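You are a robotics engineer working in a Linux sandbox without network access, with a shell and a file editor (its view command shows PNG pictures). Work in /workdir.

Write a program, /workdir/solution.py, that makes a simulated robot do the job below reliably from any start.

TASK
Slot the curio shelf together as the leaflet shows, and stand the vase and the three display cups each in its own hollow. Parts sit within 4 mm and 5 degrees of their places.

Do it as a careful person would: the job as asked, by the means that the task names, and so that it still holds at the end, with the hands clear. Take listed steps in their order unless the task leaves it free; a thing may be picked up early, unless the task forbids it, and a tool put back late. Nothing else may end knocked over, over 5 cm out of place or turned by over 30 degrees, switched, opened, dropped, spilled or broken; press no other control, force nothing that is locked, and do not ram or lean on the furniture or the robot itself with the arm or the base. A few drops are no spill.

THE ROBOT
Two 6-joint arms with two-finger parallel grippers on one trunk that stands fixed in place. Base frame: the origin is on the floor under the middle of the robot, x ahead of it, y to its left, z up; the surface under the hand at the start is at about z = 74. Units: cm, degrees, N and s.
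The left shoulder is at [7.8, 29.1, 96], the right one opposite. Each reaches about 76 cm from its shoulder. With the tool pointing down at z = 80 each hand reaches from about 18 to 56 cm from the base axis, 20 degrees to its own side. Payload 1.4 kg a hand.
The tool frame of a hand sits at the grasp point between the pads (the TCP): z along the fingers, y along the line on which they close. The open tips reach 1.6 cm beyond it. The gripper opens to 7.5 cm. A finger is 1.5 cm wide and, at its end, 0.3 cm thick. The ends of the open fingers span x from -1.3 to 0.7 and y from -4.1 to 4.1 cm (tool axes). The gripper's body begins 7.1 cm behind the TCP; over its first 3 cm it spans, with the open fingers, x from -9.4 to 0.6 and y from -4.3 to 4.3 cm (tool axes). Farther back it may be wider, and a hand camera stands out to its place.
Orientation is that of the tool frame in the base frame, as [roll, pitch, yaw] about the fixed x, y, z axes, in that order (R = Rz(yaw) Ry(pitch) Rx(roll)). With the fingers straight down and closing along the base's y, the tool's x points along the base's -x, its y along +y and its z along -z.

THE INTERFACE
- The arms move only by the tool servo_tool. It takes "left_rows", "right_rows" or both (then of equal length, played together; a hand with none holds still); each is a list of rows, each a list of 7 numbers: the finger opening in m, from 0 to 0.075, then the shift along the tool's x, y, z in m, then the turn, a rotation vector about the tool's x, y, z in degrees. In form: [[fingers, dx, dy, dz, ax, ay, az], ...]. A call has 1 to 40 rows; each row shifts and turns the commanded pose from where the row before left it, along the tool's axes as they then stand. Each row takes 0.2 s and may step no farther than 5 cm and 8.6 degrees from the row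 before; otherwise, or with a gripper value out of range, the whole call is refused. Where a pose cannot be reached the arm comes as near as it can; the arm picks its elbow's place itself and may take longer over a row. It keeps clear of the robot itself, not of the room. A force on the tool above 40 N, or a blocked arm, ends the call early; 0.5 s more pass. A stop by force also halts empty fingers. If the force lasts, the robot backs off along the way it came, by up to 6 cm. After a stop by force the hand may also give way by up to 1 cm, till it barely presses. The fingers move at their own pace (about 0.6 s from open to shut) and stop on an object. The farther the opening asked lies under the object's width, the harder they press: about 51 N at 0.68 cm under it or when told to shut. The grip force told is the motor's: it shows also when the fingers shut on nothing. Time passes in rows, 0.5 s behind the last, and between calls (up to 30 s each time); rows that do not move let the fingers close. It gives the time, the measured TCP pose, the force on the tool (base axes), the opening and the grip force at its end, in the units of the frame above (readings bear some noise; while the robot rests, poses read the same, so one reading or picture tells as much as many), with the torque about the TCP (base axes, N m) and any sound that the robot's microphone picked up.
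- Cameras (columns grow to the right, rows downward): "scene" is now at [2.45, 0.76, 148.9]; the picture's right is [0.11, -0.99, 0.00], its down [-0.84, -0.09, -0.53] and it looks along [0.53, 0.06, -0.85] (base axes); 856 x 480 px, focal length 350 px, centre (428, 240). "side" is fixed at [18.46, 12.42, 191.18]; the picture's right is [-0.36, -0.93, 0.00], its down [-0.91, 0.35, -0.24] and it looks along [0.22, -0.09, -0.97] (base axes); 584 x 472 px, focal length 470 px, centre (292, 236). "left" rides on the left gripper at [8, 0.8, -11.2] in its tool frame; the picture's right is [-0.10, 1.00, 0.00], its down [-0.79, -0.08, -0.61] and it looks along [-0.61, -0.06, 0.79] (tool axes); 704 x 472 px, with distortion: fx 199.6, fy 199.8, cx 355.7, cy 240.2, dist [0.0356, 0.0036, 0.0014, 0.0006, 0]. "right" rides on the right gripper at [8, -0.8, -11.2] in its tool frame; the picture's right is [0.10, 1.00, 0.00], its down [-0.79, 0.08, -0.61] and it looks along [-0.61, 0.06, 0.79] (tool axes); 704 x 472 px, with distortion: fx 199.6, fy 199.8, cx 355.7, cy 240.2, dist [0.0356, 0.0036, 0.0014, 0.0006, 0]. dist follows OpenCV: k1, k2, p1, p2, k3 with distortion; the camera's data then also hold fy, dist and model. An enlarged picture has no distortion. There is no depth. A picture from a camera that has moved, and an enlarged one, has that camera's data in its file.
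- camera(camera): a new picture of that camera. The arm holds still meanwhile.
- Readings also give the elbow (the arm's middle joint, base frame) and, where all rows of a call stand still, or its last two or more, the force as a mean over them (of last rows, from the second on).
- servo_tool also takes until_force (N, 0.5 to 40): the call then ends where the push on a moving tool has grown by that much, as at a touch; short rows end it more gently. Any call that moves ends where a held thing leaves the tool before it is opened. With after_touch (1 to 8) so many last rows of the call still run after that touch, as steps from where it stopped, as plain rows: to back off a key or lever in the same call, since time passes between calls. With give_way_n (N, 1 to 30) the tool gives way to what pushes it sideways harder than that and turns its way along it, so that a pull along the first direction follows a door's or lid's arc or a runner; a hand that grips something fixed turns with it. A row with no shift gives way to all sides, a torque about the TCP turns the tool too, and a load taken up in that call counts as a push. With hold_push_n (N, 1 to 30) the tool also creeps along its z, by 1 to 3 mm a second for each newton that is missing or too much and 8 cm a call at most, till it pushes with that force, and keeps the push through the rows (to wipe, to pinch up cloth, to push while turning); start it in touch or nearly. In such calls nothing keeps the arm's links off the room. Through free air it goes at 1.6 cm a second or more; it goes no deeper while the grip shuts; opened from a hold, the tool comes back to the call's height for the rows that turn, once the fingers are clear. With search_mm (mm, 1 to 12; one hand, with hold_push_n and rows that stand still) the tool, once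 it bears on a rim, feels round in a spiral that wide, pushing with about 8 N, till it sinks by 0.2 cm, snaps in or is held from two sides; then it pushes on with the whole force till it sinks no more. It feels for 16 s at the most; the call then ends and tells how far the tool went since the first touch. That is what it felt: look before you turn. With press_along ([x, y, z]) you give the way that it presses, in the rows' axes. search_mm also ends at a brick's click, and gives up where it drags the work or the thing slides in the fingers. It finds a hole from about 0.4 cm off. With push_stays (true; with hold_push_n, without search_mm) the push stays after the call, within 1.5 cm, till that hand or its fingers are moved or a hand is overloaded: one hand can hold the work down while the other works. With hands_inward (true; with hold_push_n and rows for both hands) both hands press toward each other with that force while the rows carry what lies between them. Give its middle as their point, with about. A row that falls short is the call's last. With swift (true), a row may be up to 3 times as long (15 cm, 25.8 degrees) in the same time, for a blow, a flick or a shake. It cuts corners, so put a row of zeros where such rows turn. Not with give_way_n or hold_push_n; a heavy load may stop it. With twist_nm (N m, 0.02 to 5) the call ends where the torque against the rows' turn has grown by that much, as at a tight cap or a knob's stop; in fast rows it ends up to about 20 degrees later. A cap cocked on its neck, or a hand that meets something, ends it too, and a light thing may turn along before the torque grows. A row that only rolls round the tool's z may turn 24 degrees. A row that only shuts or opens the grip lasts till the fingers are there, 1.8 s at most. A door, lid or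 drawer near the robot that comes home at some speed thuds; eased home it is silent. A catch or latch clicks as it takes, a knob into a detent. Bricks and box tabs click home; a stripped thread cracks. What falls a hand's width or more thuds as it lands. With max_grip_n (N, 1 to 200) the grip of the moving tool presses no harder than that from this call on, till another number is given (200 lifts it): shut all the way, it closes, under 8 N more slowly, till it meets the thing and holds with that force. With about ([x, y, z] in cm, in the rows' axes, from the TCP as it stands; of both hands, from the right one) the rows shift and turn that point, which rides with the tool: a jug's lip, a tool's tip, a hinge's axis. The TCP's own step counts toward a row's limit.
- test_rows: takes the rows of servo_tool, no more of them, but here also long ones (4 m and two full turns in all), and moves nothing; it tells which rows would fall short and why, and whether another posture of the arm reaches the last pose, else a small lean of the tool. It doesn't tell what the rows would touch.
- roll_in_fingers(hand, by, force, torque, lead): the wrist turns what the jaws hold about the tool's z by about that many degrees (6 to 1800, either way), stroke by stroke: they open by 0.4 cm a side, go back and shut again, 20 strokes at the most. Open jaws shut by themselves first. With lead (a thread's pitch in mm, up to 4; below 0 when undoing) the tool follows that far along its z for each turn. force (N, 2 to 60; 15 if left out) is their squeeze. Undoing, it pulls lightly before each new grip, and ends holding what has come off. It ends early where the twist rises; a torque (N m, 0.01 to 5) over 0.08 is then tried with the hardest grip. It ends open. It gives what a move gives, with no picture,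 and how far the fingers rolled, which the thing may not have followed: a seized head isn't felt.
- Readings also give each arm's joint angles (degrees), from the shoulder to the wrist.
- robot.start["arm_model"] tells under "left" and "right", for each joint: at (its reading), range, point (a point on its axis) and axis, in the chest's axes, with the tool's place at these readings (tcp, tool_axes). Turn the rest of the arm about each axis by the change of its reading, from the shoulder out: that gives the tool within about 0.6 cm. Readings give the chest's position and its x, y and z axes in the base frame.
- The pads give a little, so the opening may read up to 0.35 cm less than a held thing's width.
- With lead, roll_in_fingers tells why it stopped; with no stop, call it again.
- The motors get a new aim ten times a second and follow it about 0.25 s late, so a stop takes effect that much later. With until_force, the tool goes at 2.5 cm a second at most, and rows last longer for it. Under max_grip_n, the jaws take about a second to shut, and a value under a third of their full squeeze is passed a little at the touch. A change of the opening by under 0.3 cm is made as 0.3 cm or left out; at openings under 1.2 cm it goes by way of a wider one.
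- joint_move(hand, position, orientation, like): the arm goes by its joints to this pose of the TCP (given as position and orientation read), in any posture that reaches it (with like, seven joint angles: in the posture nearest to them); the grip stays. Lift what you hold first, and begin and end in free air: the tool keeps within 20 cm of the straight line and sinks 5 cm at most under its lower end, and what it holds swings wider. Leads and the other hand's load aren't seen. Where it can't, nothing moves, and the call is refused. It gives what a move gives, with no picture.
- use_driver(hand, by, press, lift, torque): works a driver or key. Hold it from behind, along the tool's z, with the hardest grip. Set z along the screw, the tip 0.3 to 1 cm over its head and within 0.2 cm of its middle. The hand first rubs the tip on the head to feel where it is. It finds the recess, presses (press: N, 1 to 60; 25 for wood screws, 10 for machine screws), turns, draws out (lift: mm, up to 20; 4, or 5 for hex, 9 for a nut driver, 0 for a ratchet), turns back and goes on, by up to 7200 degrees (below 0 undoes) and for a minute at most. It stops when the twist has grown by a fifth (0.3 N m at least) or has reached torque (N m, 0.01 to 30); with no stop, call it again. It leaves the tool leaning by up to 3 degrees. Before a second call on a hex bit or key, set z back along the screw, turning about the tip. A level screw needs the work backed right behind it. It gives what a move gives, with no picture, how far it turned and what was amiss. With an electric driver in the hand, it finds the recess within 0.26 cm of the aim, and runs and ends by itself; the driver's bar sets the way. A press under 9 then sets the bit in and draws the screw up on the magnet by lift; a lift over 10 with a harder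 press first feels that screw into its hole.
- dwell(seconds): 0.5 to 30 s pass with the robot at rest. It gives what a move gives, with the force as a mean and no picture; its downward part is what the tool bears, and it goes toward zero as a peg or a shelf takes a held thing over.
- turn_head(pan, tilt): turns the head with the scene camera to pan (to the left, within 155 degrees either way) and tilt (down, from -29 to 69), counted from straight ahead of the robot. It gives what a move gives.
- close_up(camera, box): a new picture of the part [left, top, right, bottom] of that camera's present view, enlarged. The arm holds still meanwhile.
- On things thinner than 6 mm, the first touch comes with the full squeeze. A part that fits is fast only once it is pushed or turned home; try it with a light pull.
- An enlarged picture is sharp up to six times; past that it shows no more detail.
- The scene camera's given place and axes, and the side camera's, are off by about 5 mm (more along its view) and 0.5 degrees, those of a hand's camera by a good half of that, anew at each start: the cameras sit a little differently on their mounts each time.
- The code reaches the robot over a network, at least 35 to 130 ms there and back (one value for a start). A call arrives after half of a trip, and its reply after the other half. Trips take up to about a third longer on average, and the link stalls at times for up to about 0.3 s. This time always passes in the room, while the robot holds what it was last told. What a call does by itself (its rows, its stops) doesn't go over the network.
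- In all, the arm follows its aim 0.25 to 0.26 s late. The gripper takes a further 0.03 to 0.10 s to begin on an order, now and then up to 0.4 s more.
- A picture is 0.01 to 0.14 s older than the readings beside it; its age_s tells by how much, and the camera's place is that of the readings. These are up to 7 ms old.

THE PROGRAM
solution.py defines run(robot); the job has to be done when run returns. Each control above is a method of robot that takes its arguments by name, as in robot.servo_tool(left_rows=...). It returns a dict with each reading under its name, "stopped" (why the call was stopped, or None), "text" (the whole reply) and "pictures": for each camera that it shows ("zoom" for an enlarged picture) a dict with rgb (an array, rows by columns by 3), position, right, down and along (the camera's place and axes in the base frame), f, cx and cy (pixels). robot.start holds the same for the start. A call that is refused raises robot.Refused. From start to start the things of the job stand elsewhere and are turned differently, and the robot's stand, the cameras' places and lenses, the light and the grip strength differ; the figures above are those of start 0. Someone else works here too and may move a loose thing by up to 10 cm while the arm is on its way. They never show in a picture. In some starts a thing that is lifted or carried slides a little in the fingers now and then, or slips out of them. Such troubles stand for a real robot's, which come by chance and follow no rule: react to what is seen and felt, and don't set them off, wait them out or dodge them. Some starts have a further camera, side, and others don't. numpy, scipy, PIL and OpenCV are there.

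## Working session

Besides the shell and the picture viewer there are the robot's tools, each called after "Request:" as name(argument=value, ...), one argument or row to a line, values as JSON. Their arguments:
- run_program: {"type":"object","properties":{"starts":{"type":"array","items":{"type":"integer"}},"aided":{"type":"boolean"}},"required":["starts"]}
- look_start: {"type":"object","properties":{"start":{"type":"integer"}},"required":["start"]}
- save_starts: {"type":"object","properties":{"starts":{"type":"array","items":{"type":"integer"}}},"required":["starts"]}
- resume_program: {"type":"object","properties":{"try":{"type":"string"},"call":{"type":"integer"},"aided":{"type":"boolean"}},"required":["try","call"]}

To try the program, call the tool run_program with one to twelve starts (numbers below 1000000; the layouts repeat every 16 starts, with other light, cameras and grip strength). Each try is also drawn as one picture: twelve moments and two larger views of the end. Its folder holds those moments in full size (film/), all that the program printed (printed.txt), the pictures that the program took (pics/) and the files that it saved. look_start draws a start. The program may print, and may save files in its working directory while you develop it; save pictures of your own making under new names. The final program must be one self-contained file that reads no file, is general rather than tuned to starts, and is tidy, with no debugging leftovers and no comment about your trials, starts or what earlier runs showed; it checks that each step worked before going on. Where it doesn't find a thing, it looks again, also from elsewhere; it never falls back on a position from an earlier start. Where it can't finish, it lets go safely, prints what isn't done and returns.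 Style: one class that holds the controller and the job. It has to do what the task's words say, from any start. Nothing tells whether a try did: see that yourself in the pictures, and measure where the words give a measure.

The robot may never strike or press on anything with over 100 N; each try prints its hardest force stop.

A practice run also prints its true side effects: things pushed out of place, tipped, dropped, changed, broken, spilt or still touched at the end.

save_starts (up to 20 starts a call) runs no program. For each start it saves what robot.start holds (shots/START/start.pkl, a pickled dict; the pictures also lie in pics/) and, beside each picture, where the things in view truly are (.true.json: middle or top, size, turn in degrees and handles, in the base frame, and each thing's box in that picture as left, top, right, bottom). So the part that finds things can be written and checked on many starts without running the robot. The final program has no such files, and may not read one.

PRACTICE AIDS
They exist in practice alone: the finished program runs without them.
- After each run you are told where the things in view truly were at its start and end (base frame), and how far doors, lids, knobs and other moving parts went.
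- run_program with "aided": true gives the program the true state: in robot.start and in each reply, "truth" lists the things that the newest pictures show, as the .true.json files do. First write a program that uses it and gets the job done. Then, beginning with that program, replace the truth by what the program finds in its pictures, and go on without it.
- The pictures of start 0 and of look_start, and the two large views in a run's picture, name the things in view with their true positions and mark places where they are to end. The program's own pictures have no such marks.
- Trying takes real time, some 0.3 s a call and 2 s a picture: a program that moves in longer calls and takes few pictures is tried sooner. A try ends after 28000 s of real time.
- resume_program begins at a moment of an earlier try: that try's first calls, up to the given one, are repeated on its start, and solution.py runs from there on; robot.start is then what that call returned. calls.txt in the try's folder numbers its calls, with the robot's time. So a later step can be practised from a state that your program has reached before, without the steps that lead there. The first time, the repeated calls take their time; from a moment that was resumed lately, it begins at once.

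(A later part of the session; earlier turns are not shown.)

View /workdir/v/a.png

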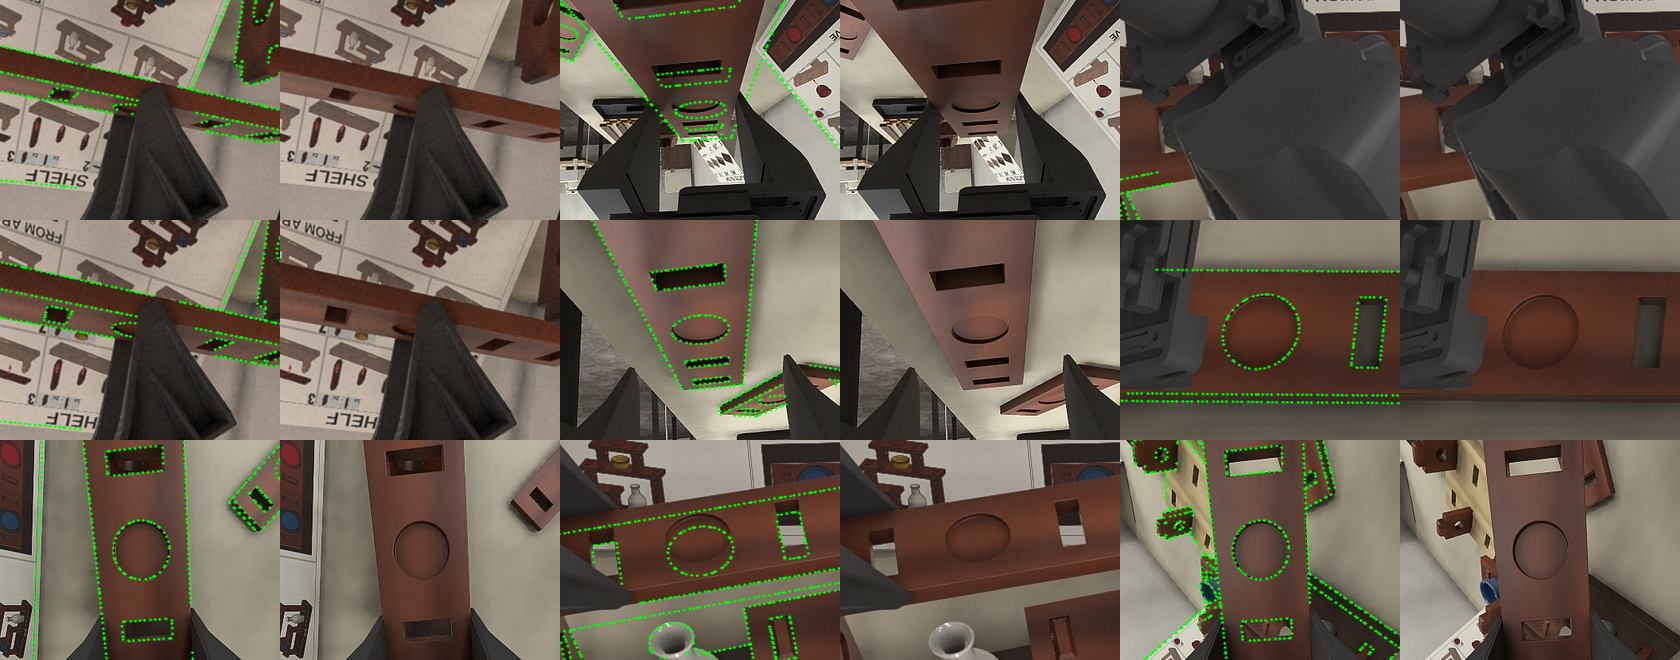

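```bash
cd /workdir; ls; wc -l src/*.py; cat cfg.py; cat src/e_world.py
```

```text
__pycache__
base_dry.txt
base_seq.txt
base_t39.txt
build.py
carry.py
carry2.py
carry_stat.py
cfg.py
dbg.py
dev.py
dev_solution.py
devjob.py
dry.py
e1.py
e2.py
ed1.py
ed10.py
ed11.py
ed12.py
ed13.py
ed14.py
ed15.py
ed16.py
ed17.py
ed18.py
ed19.py
ed2.py
ed20.py
ed3.py
ed4.py
ed5.py
ed6.py
ed7.py
ed8.py
ed9.py
ev.py
ev2.py
ev3.py
exp1.py
exp2.py
exp2_old.py
exp_solution.py
ins.py
job.py
kin.py
lib0.py
lint.py
mont.py
pics
plan_view.py
reach.py
resume.py
rp.py
runs
seq.py
shots
sl.py
solution.py
solution_v1.py
solution_v2.py
solution_v3.py
src
src_v1
src_v10
src_v11
src_v12
src_v2
src_v3
src_v4
src_v5
src_v6
src_v7
src_v8
src_v9
start0
sub.py
sweep.npy
t1.py
t10.py
t11.py
t12.py
t13.py
t14.py
t15.py
t16.py
t17.py
t18.py
t19.py
t2.py
t20.py
t21.py
t22.py
t23.py
t24.py
t25.py
t26.py
t27.py
t28.py
t29.py
t3.py
t30.py
t31.py
t32.py
t33.py
t34.py
t35.py
t36.py
t37.py
t38.py
t39.py
t4.py
t40.py
t41.py
t42.py
t43.py
t44.py
t45.py
t46.py
t47.py
t48.py
t49.py
t5.py
t50.py
t51.py
t52.py
t53.py
t54.py
t6.py
t7.py
t8.py
t9.py
tc.py
tk.py
tl.py
tl2.py
tr.py
ts.py
v
vis.py
   201 src/a_geometry.py
   398 src/b_shapes.py
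   145 src/c_vision.py
   580 src/e_world.py
   203 src/f_arms.py
   235 src/g_plan.py
   420 src/h_job.py
  2182 total
DROP=0.0; KINDS=''; STEPS_MAX=99; HEIGHT=(1.5,3.3); SLIP={}
# ---------------------------------------------------------------------------- the job

# How far a thing may be from where the model has it, as covariances of its twist.
RESTING = spread((0.1, 0.1, 0), (0, 0, 0.3))
NUDGED = spread((0.5, 0.5, 0), (0, 0, 3))
SHIFTED = spread((1, 1, 0), (0, 0, 4))
STILL = spread((0.05, 0.05, 0), (0, 0, 0.1))
LYING = spread((0.25, 0.25, 0), (0, 0, 0.8))
SEATED = spread((0.05, 0.05, 0.03), 0.4)
UNSEATED = spread(0.4, 3)
TIPPED = spread(0.5, (8, 8, 4))
ASKEW = spread((0.8, 0.8, 0.15), (5, 5, 0))
HELD = spread((0.2, 0.15, 0.2), (0.7, 1.5, 0.7))
PINCHED = spread((0.02, 0.05, 0.02), (0.4, 1.5, 0.4))
SLIPPERY = spread((0.2, 0, 0.2), 0)
SWUNG = spread((0.02, 0.25, 0.02), (1, 5, 1))
DANGLING = spread((0.2, 0.05, 0.2), (4, 30, 4))
SLID = spread((0.6, 0.1, 0.6), (0.5, 6, 0.5))
HEAD_PLAY = spread(0.15, 0.12)
HAND_PLAY = spread(0.2, 0.4)
# What lies between the readings and the true hand: the joints' offsets, their sag under
# load, the arm's place on the chest, and a twist that holds near the present pose only.
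BIAS_DOUBT = block_diag(np.diag(np.square([0.7, 1.2, 1.5, 2.5, 2, 2, 0, 0.01, 0.015, 0.04, 0.04, 0,
                                           0.6, 0.6, 0.6])), HAND_PLAY)

# The share of a part's edges that a picture has to show for the part to count as found.
FOUND = 0.5
# One board can pass for another, so those that are clearly seen claim their places first.
SEARCH_ORDER = ([("leaflet", FOUND), ("plinth", FOUND)] + list(product(BOARDS, [0.7]))
                + list(product(BOARDS + ["rack"] + VESSELS + UPRIGHTS, [FOUND])))
WORK_AREA = np.array(list(product((17, 104), (-48, 62), (TABLE,))), float)
TABLE_GRID = np.stack(np.meshgrid(np.arange(12, 96.0), np.arange(-50, 70.0), TABLE,
                                  indexing="ij"), -1)[:, :, 0]
# The joint angles from which a hand's camera looks over the table.
VANTAGES = np.array([(10, 10, 68, 82, 90, -35), (45, -20, 100, 82, 90, 0),
                     (10, -20, 100, 82, 90, 35.0)])

MOST_TRIES = 9
HAND_OVER_COST = 2.0
LEAST_MEETING_COST = 1.5
# A part that costs more than this to bring is first put down near the handy spot.
DETOUR_COST = 12.0
HANDY = np.array([38, 0])
# Where a hand passes as it works: so far up, so far back along its fingers, and by how much
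# the arm may fall short of that.
TAKING_LOW = [(0, 0, 0.8), (0, 2.5, 0.8), (0, 5.5, 1.5), (2, 0, 1.5), (4, 0, 2.5)]
TAKING = TAKING_LOW + [(0, 7.5, 2.5)]
LEAVING = [(0.4, 0, 0), (0.4, 2.5, 0.5), (0.4, 5, 1.5)]
SETTING_DOWN = LEAVING + [(1, 0, 0), (3, 0, 1.2), (5, 0, 2.5)]
SLOTTING = LEAVING + [(2, 0, 0), (4, 0, 1), (6, 0, 2.5)]
# A part is aimed a little toward the robot, since one that lands on a rim skids away from it.
FIRST_LEAD = np.array([-0.1, 0])


class CurioShelfJob:
    """Keeps a model of the table in step with the cameras and builds the shelf in it.

    The model is a tree of named frames: the parts, the hands and the cameras, each with its
    `local` pose in its `parent`. `built` holds the part of each finished step, `strays` the last
    known pose of each part that got away, and `at_work` the arms that aren't parked, the latest
    first. What doesn't go as planned raises a RuntimeError, from which `work` recovers."""

    def __init__(self, robot):
        self.robot = robot
        self.reading = robot.start
        self.rng = np.random.default_rng(0)
        self.chest = frame(np.transpose(self.reading["chest axes"]), self.reading["chest position"])
        self.local, self.parent = {}, {}
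        self.lenses = {side: make_view(f"{side} camera", robot.start["pictures"][side])
                       for side in SIDES}
        self.arms = {side: self.new_arm(side) for side in SIDES}
        for side in SIDES:
            self.update_hand(side)
            self.put(f"{side} camera", CAMERA_MOUNTS[side], side)
        self.at_work = list(SIDES)
        self.room = [block((-100, -200, 0), (200, 200, TABLE))]
        self.bare = None
        self.scene_doubt = spread((0.5, 0.5, 1), 0.5)
        self.built = {}
        self.strays = {}
        self.misses, self.lead = 0, FIRST_LEAD

    # ------------------------------------------------------------------ the model

    def put(self, name, local, parent=None):
        self.local[name], self.parent[name] = local, parent

    def chain(self, name):
        return [name] + self.chain(self.parent[name]) if name else []

    def pose(self, name):
        return self.pose(self.parent[name]) @ self.local[name] if name else SAME

    def pivot(self, name):
        """The frame in which a frame's twists are told: its origin with its parent's axes."""
        return self.pose(self.parent[name]) @ shift(*self.local[name][:3, 3])

    def attach(self, name, parent):
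        self.put(name, inv(self.pose(parent)) @ self.pose(name), parent)

    def forget(self, name):
        for other in self.family(name):
            del self.local[other], self.parent[other]

    def parts(self):
        return [name for name in self.local if name in SHAPES]

    def family(self, name):
        """The part and all that stands in it or on it."""
        return [other for other in self.parts() if name in self.chain(other)]

    def points(self, name):
        """Points that span a part where it is."""
        return carry(self.pose(name), SHAPES[name].cloud)

    def cargo(self, side):
        """Points of what a hand holds, in its frame."""
        return np.vstack([NO_POINTS] + [carry(self.local[name], SHAPES[name].cloud)
                                        for name in self.family(side)])

    def solids(self, without=()):
        return [s for name in self.parts() if name not in without
                for s in placed(self.pose(name), SHAPES[name].solids)]

    def arm_solids(self, side, with_camera=True):
        hand = hand_solids(self.reading[f"{side}_width"]) + CAMERA_SOLIDS * with_camera
        links = self.links(side)
        return (placed(self.pose(side), hand) + placed(links[1], LINK_SOLIDS)
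                + placed(links[3], WRIST_SOLIDS)
                + placed(links[2] @ turn(Y, -ELBOW_BEND), LINK_SOLIDS))

    def obstacles(self, side, without):
        """All that can stand in an arm's way but the other arm; the table comes first."""
        return self.room + placed(self.stand(side), BODY_SPACE) + self.solids(without)

    def blinds(self, camera, without=()):
        """All that can stand in this camera's way."""
        return self.solids(without) + placed(self.chest, CHEST_SOLIDS) + [
            s for side in SIDES for s in self.arm_solids(side, self.parent[camera] != side)]

    # ------------------------------------------------------------------ fitting to pictures

    def visible_edges(self, view, names):
        """For each part, well spaced points and directions of the edges that the view shows."""
        camera, found = self.pose(view.camera), {}
        for name in names:
            relative = inv(camera) @ self.pose(name)
            points, directions = outline(SHAPES[name], inv(relative)[:3, 3], view.f)
            seen = carry(relative, points)
            spots = pixels(view, seen)
            within = ((spots > 4) & (spots < view.size - 5)).all(1)
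            framed = np.flatnonzero(within & (seen[:, 2] > 2))
            kept = framed[np.unique((spots[framed] // 5) @ [1, 4096], return_index=True)[1]]
            found[name] = points[kept], directions[kept]
        world = [carry(self.pose(name), found[name][0]) for name in names]
        behind = hidden(camera[:3, 3], np.vstack([NO_POINTS, *world]), self.blinds(view.camera))
        masks = np.split(~behind, np.cumsum([len(points) for points in world]))
        return {name: (found[name][0][m], found[name][1][m])
                for name, m in zip(names, masks) if m.sum() > 2}

    def moves(self, name, part, view):
        """1 if moving the frame `name` moves the part in the view, -1 if it moves the camera."""
        return (name in self.chain(part)) - (name in self.chain(view.camera))

    def subjects(self, view, names):
        """The parts that these frames move in the view; the leaflet is no landmark."""
        return [part for part in self.parts() if any(self.moves(name, part, view) for name in names)
                and (part != "leaflet" or part in names)]

    def match_edges(self, views, names, reach):
        """Where the pictures have edges near those of the parts that these frames move."""
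        matches = []
        for view in views:
            edges = self.visible_edges(view, self.subjects(view, names))
            for part, (points, directions) in edges.items():
                relative = inv(self.pose(view.camera)) @ self.pose(part)
                spots, normals = image_normals(view, relative, points, directions)
                offsets, weights = edge_candidates(view, spots, normals, reach)
                matches.append((view, part, points, norm(directions, axis=1), normals,
                                dot(spots, normals)[:, None] + offsets, weights))
        return matches

    def fit(self, views, priors, reaches=(6, 3, 2)):
        """Moves the frames in `priors`, as far as their covariances allow, till the model's
        edges lie on the pictured ones. Gives each part's count of met and of expected edge
        points, and each frame's remaining covariance."""
        names, start = list(priors), dict(self.local)
        slots = {name: slice(6 * k, 6 * k + 6) for k, name in enumerate(names)}
        firmness = block_diag(*[inv(priors[name]) for name in names])
        for reach in reaches:
            matches = self.match_edges(views, names, reach)
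            for scale in np.maximum(reach * np.array([0.6, 0.45, 0.35]), 0.8):
                drift = np.concatenate([offset(start[n], self.local[n]) for n in names])
                normal, pull, hits = firmness.copy(), -firmness @ drift, {}
                for view, part, points, shares, normals, places, weights in matches:
                    camera, world = self.pose(view.camera), carry(self.pose(part), points)
                    seen = carry(inv(camera), world)
                    misses = places - dot(pixels(view, seen), normals)[:, None]
                    met = ((weights > 0.15) & (np.abs(misses) < 1.3)).any(1)
                    hits[part] = hits.get(part, 0) + np.array([shares[met].sum(), shares.sum()])
                    weights = weights / (1 + (misses / scale) ** 2) ** 2 / (2 * scale) ** 2
                    miss = np.take_along_axis(misses, weights.argmax(1)[:, None], 1)[:, 0]
                    slope = rotate(camera, view.f / seen[:, 2:] * np.c_[
                        normals, -dot(normals, seen[:, :2]) / seen[:, 2]])
                    columns, rows = [], []
                    for name in filter(lambda n: self.moves(n, part, view), names):
                        back = inv(self.pivot(name))
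                        push = self.moves(name, part, view) * rotate(back, slope)
                        rows += [push, np.cross(carry(back, world), push)]
                        columns += range(slots[name].start, slots[name].stop)
                    rows = np.hstack(rows)
                    weighted = rows.T * shares * weights.max(1)
                    normal[np.ix_(columns, columns)] += weighted @ rows
                    pull[columns] += weighted @ miss
                for name, step in zip(names, np.linalg.solve(normal, pull).reshape(-1, 6)):
                    self.local[name] = nudged(self.local[name], step)
        covariance = inv(normal)
        return SimpleNamespace(hits=hits, covariance={
            name: covariance[slot, slot] for name, slot in slots.items()})

    @staticmethod
    def agreement(result, names=None):
        """The share of the expected edge points that a fit has met."""
        met, expected = sum((h for n, h in result.hits.items() if names is None or n in names),
                            np.zeros(2))
        return met / (expected + 10)

    def best_fit(self, views, priors, name, starts):
        """Fits from each of these local poses of one frame and keeps the outcome that meets
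        the most of what the frame moves."""
        before, outcomes = dict(self.local), []
        judged = self.subjects(views[0], [name])
        for start in starts:
            self.local = {**before, name: start}
            result = self.fit(views, priors)
            outcomes.append((self.agreement(result, judged), self.local, result))
        _, self.local, result = max(outcomes, key=lambda outcome: outcome[0])
        return result

    def guesses(self, view, name, covariance, count=2):
        """Local poses of a frame, within the covariance, at which the view's edges fit well.
        A held part is turned about the grip, all else about its own origin."""
        edges = self.visible_edges(view, self.subjects(view, [name]))
        if not edges:
            return []
        centre = SAME if self.parent[name] in SIDES else shift(*self.local[name][:3, 3])
        pivot = self.pose(self.parent[name]) @ centre
        relative = {p: inv(pivot) @ self.pose(p) for p in edges}
        points = np.vstack([carry(relative[p], e[0]) for p, e in edges.items()])
        directions = np.vstack([rotate(relative[p], e[1]) for p, e in edges.items()])
        some = self.rng.permutation(len(points))[:200]
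        motions = edge_search(view, inv(self.pose(view.camera)) @ pivot,
                              points[some], directions[some], covariance, self.rng)[:count]
        motions = inv(motions) if name in self.chain(view.camera) else motions
        return list(centre @ motions @ inv(centre) @ self.local[name])

    def refit(self, views, priors, name, result, doubt, lead):
< truncated lines 409-451 >
...ws these points."""
        return pixels(view, carry(inv(self.pose(view.camera)), points))

    def table_tints(self, view):
        """The view's tints, measured against those of the bare table."""
        tint, ground = tints(view.rgb), TABLE_GRID[18:50, 35:90].reshape(-1, 3)
        spots = self.spots(view, ground)
        bare = ((spots > 0) & (spots < view.size)).all(1) & ~hidden(
            self.pose(view.camera)[:3, 3], ground, self.blinds(view.camera))
        samples = lookup(tint, spots[bare] if bare.any() else spots)
        return tint - np.median(samples[samples[:, 2] >= np.median(samples[:, 2])], 0)

    def map_table(self, view, tint):
        """Finds the wall at the table's left edge, and the spots where the top is bare."""
        across = np.arange(30, 70, 0.25)
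        strip = np.stack(np.broadcast_arrays(np.arange(30, 80.0)[:, None], across, TABLE), -1)
        lightness = np.median(lookup(tint, self.spots(view, strip))[..., 2], axis=0)
        wall = across[np.argmax(lightness[:-4] - lightness[4:]) + 2] + 0.5
        self.room[1:] = [block((-100, wall, 0), (200, wall + 50, 200))]
        bare = likeness(lookup(tint, self.spots(view, TABLE_GRID)), "table") > 0.15
        self.bare = np.uint8(bare & (TABLE_GRID[..., 1] < wall))

    def covered(self, view, without):
        """The view's pixels that known things or the robot fill."""
        camera = self.pose(view.camera)
        grid = np.stack(np.meshgrid(*[np.arange(3, n, 6) for n in view.size]), -1)
        far = 200 * np.dstack([(grid - view.centre) / view.f, np.ones(grid.shape[:2])])
        mask = hidden(camera[:3, 3], carry(camera, far.reshape(-1, 3)),
                      self.blinds(view.camera, without))
        return cv2.resize(np.uint8(mask.reshape(grid.shape[:2])), view.size) > 0

    def colour_candidates(self, name, view, tint, fallen=False):
        """The poses on the table at which the view best has the part's colour. Only a part that
        has fallen is sought in more than its usual way of resting."""
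        shape, own = SHAPES[name], self.family(name)
        covered = self.covered(view, own)
        like = likeness(tint, shape.colour) + 0.5 * (name == "rack") * likeness(tint, "red wood")
        like[covered] = 0
        like[[0, -1]] = like[:, [0, -1]] = 0
        nearby = cv2.dilate(like, np.ones((21, 21)))
        like[covered] = 0.25
        found, apart, others = [], max(2.5, 0.6 * shape.half[1]), self.solids(own) + self.room[1:]
        for rest, yaws in rests(name) if fallen else rests(name)[:1]:
            ground = TABLE_GRID.reshape(-1, 3)
            ground = ground[lookup(nearby, self.spots(view, ground + rest[:3, 3])) > 0.3]
            ground = ground[clearance(ground + rest[:3, 3], others, 3) > 2]
            poses = np.concatenate([shift(*ground.T) @ (turn(Z, yaw) @ rest) for yaw in yaws])
            scores = np.concatenate([
                lookup(like, self.spots(view, carry(some, shape.inside))).mean(1)
                - 0.7 * lookup(like, self.spots(view, carry(some, shape.outside))).mean(1)
                for some in np.split(poses, len(yaws))])
            for _ in range(5):
                if len(scores) and scores.max() > 0.12:
                    found.append((scores.max(), poses[scores.argmax()]))
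                    scores[norm(poses[:, :3, 3] - found[-1][1][:3, 3], axis=1) < apart] = 0
        return [pose for score, pose in found if score > 0.5 * max(s for s, _ in found)]

    def grounded(self, name, poses):
        """These poses of a part, raised or lowered till it touches the table, rack or plinth."""
        points = carry(poses, SHAPES[name].cloud)
        raised = clearance(points * [1, 1, 0] + (TABLE + 1) * Z, self.solids(GRIPS), 1) < 0
        return shift(z=(TABLE + 2.2 * raised - points[..., 2]).max(-1)) @ poses

    def tumbled_candidates(self, name, view, tint, last):
        """Poses near the last one, however turned, at which a part fills a patch of its colour."""
        shape, scale = SHAPES[name], np.repeat([3, 0.8], 3)
        gain = np.minimum(3 * likeness(tint, shape.colour), 1) - 0.5
        gain[self.covered(view, [name, "rack", "plinth"])] = 0
        points = self.rng.uniform(-shape.half, shape.half, (80, 3))
        points = points[clearance(points, shape.solids) < 0]
        ray = unit((last - self.pose(view.camera))[:3, 3])

        def score(trials, _):
            poses = self.grounded(name, twist(trials * scale))
            area = np.abs(ray @ poses[..., :3, :3]) @ (1 / shape.half)
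            return area * lookup(gain, self.spots(view, carry(poses, points))).mean(-1)

        trials = self.rng.normal(np.r_[last[:3, 3], 0, 0, 0], np.repeat([7, 2], 3), (20000, 6))
        return list(self.grounded(name, twist(evolve(trials / scale, score, self.rng) * scale)))

    def search(self, view, name, poses, covariance):
        """Fits a loose part from around these poses, either way round; gives the agreement.
        The plinth is found first, and so it also places the head's camera."""
        starts, priors = [], {name: NUDGED}
        if name == "plinth" and view.camera == "scene":
            priors["scene"] = self.scene_doubt
        for pose, turned in product(poses, [SAME, HALF_TURN] if name in ONE_WAY else [SAME]):
            self.put(name, pose @ turned)
            starts += self.guesses(view, name, covariance)
        if not starts:
            return 0
        return self.agreement(self.best_fit([view], priors, name, starts), self.family(name))

    def find(self, name, view, tint, least):
        """Looks for a part on the table and adds it to the model if it agrees that well."""
        poses = self.colour_candidates(name, view, tint)
        if self.search(view, name, poses, SHIFTED) < least and poses:
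            self.forget(name)

    def find_rack(self, view, tint):
        """Finds the rack with its uprights, of which the tall one may be in any seat."""
        def fill(tall_seat):
            for k, name in enumerate(UPRIGHTS, 1 + tall_seat):
                self.put(name, rack_seats(name)[k % len(UPRIGHTS)], "rack")
            return self.agreement(self.fit([view], {"rack": RESTING}, (3,)))

        poses = self.colour_candidates("rack", view, tint)
        if poses:
            self.put("rack", poses[0])
            fill(0)
            self.search(view, "rack", [p @ turn(Z, a) for p in poses for a in (0, 90)], SHIFTED)
            if fill(max(range(len(UPRIGHTS)), key=fill)) < FOUND:
                self.forget("rack")

    def open_steps(self):
        return [step for step in range(len(STEPS)) if step not in self.built]

    def ready_steps(self):
        """The open steps whose parts have something to rest on."""
        return [step for step in self.open_steps() if set(STEPS[step][3]) <= set(self.built)]

    def seats_for(self, name):
        """The empty seats in which a part could be: the step if it is one, base and pose."""
        seats = [(step, "plinth", seat(step)) for step in self.ready_steps()
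                 if name in parts_for(step) and "plinth" in self.local]
        if name in UPRIGHTS and "rack" in self.local:
            standing = [self.local[other][:2, 3] for other in self.family("rack")
                        if other not in ("rack", name)]
            seats += [(None, "rack", pose) for pose in rack_seats(name)
                      if all(norm(pose[:2, 3] - other) > 2 for other in standing)]
        return seats

    def find_stray(self, name, view, tint):
        """Looks for a lost part in the seats, on the table, and wherever it may have fallen."""
        outcomes = []

        def keep(step, bonus):
            share = self.agreement(self.fit([view], {name: self.prior(name)}))
            outcomes.append((share + bonus, step, self.local[name], self.parent[name]))

        last = self.strays.pop(name)
        seats = self.seats_for(name)
        for step, base, pose in seats:
            self.put(name, pose, base)
            keep(step, 0.05)
        poses = self.colour_candidates(name, view, tint, fallen=True)
        if self.search(view, name, poses, SHIFTED):
            keep(None, 0.05)
        self.strays[name], starts = last, []
        seated = [self.pose(base) @ pose for _, base, pose in seats]
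        for pose in [last] + seated + self.tumbled_candidates(name, view, tint, last):
            self.put(name, pose)
            starts += self.guesses(view, name, levered(TIPPED, (pose[2, 3] - TABLE - 1) * Z))
        self.best_fit([view], {name: UNSEATED}, name, starts or [last])
        if all(norm(offset(pose, self.pose(name))[:3]) > 0.45 for pose in seated):
            keep(None, -0.05)
        share, step, local, parent = max(outcomes, key=lambda outcome: outcome[0])
        self.put(name, local, parent)
        if share < FOUND + 0.05:
            self.forget(name)
        elif step is not None:
            self.built[step] = name
            del self.strays[name]

    def find_missing(self, view, tint):
        """Adds to the model whatever it lacks and the view shows."""
        for name, least in SEARCH_ORDER:
            if name in self.local:
                continue
            if name in self.strays:
                self.find_stray(name, view, tint)
            elif name == "rack":
                self.find_rack(view, tint)
            elif name not in UPRIGHTS:
                self.find(name, view, tint, least)

    def loose(self):
        """The parts that lie or stand by themselves."""
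        return [name for name in self.parts() if self.parent[name] is None]

    def belied(self, result, *names):
        """Whether the pictures should show enough of these parts, and don't."""
        met, expected = sum((h for n, h in result.hits.items() if n in names), np.zeros(2))
        return expected > 20 and met < 0.4 * expected

    def lose(self, name):
        """Drops a part and all on it from the model, keeping in mind where each was last."""
        self.strays.update({n: self.pose(n) for n in self.family(name) if n in GRIPS})
        self.forget(name)
        self.built = {step: part for step, part in self.built.items() if part in self.local}

    def follow_moved(self, view, tint):
        """Finds anew the things on the table that were moved, and drops what has gone."""
        def check():
            priors = {name: self.prior(name) for name in self.parts()}
            return self.fit([view], {"scene": HEAD_PLAY, **priors})

        result = check()
        for name in self.loose():
            before, share = dict(self.local), self.agreement(result, self.family(name))
            if share < 0.65 and name not in self.strays:
                turns = range(0, 360, 90) if name == "rack" else [0]
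                poses = [pose @ turn(Z, angle) for pose in self.colour_candidates(name, view, tint)
                         for angle in turns] + [self.local[name]]
                if self.search(view, name, poses, SHIFTED) < max(share + 0.15, FOUND):
                    self.local = before
        result = check()
        bearing = [self.built[k] for step in self.built for k in STEPS[step][3]]
        for name in self.parts():
            if name in GRIPS and name not in bearing and self.parent[name] not in SIDES:
                built = name in self.built.values()
                if self.unseated(view, tint, name) if built else self.belied(result, name):
                    self.lose(name)

    def unseated(self, view, tint, name):
        """Whether a view shows a built part clearly off its seat, or gone."""
        before = dict(self.local)
        result = seated = self.fit([view], {name: SEATED})
        if self.agreement(seated) < 0.45:
            result = self.refit([view], {name: ASKEW / 9}, name, seated, ASKEW, 0)
        after, self.local = self.local, before
        if norm(offset(before[name], after[name])[:2]) > 0.55:
            gain = self.agreement(result) - self.agreement(seated)
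            return gain > 0.15 or self.belied(result, name)
        samples = lookup(tint, self.spots(view, carry(self.pose(name), SHAPES[name].inside)))
        coloured = name in VESSELS and likeness(samples, SHAPES[name].colour).mean() > 0.25
        return self.belied(result, name) and not coloured

    def turn_round(self, views, name):
        """Turns a board end for end in the model if the views agree clearly better with that."""
        pose, shares = self.local[name], []
        for start in (pose, pose @ HALF_TURN):
            self.local[name] = start
            shares.append(self.agreement(self.fit(views, {name: self.prior(name)})))
        if shares[1] < max(shares[0], FOUND) + 0.08:
            self.local[name] = pose

    def turn_over(self, view, name):
        """Turns a board over in the model if a view shows its hollow where the model has none,
        or none where the model has it."""
        pose, (x, radius) = self.local[name], SHAPES[name].hollow
        rise = unit(carry(inv(self.pose(name)), self.pose(view.camera)[:3, 3]))[0, 2]
        self.local[name] = pose if rise > 0 else pose @ FLIP
        met = [weight.max() > 0.15
               for _, part, points, *_, weights in self.match_edges([view], [name], 2)
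               for point, weight in zip(points, weights)
               if part == name and np.isclose(norm(point[:2] - [x, 0]), radius)]
        clear = abs(rise) > 0.35 and len(met) >= 15
        wrong = clear and (np.mean(met) < 0.3 if rise > 0 else np.mean(met) > 0.6)
        self.local[name] = pose @ FLIP if wrong else pose

    def reorient(self, views, name):
        """Puts right which way round and up the model has a board; tells whether that changed."""
        before = self.local[name]
        if name in ONE_WAY:
            self.turn_round(views, name)
        for view in views:
            self.turn_over(view, name)
        return not np.allclose(before, self.local[name])

    def survey(self, view):
        """Brings the model in line with a view from the head, and places that camera better."""
        tint = self.table_tints(view)
        self.map_table(view, tint)
        known = set(self.parts())
        if known:
            self.find_missing(view, tint)
            self.follow_moved(view, tint)
        for _ in range(2):
            self.find_missing(view, tint)
            lying = [name for name in self.loose() if name not in self.strays]
            priors = {"scene": self.scene_doubt, **dict.fromkeys(lying, NUDGED)}
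            result = self.fit([view], priors, (4, 2, 2))
            for name in [name for name in lying if name not in known]:
                if name in ONE_WAY or self.agreement(result, self.family(name)) < 0.7:
                    self.search(view, name, [self.local[name]], SHIFTED)
        for name in self.loose():
            if name in BOARDS:
                self.reorient([view], name)
        self.scene_doubt = result.covariance["scene"]
        self.map_table(view, tint)
```

```bash
cd /workdir; cat t54.py; cat sub.py; cat build.py
```

```text
from rp import *
class J(CurioShelfJob):
    def turn_over(s,view,name):
        pose,(x,radius)=s.local[name],SHAPES[name].hollow
        rise=unit(carry(inv(s.pose(name)),s.pose(view.camera)[:3,3]))[0,2]
        s.local[name]=pose if rise>0 else pose@FLIP
        W=[w.max() for _,part,points,*_,weights in s.match_edges([view],[name],2) for p,w in zip(points,weights) if part==name and np.isclose(norm(p[:2]-[x,0]),radius)]
        im=overlay(s,view,g=1); raw=np.ascontiguousarray(view.rgb[:,:,::-1]); c=s.spots(view,carry(s.pose(name),np.array([[x,0,.6]])))[0].astype(int); sl=np.s_[max(c[1]-110,0):c[1]+110,max(c[0]-140,0):c[0]+140]; ims.extend([im[sl],raw[sl]])
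        s.local[name]=pose; print('   ',view.camera,'rise %.2f'%rise,len(W),'met %.2f'%np.mean(np.array(W)>.15) if W else '')
        super().turn_over(view,name)
ims=[]; r=sys.argv[1]
for e in log(r):
    if 'pics' in e and str(e['n']) in sys.argv[2:]:
        j,views=restore(r,e); j.__class__=J; print(e['n'])
        try: j.observe(views,*e['args'])
        except RuntimeError as x: print('  ',x)
mont([i for i in ims if i.size],'/workdir/v/a.png',cols=6,g=1)
def sub(f,a,b,c=1):
    f=f if '/' in f or f.endswith('.py') else __import__('glob').glob('/workdir/src/%s_*'%f)[0]
    s=open(f).read(); assert s.count(a)>=1,(f,a); assert c==0 or s.count(a)==1,('many',f,a); open(f,'w').write(s.replace(a,b))
import glob,sys
src=''.join(open(f).read() for f in sorted(glob.glob('/workdir/src/*.py')))
open('/workdir/job.py','w').write(src)
```

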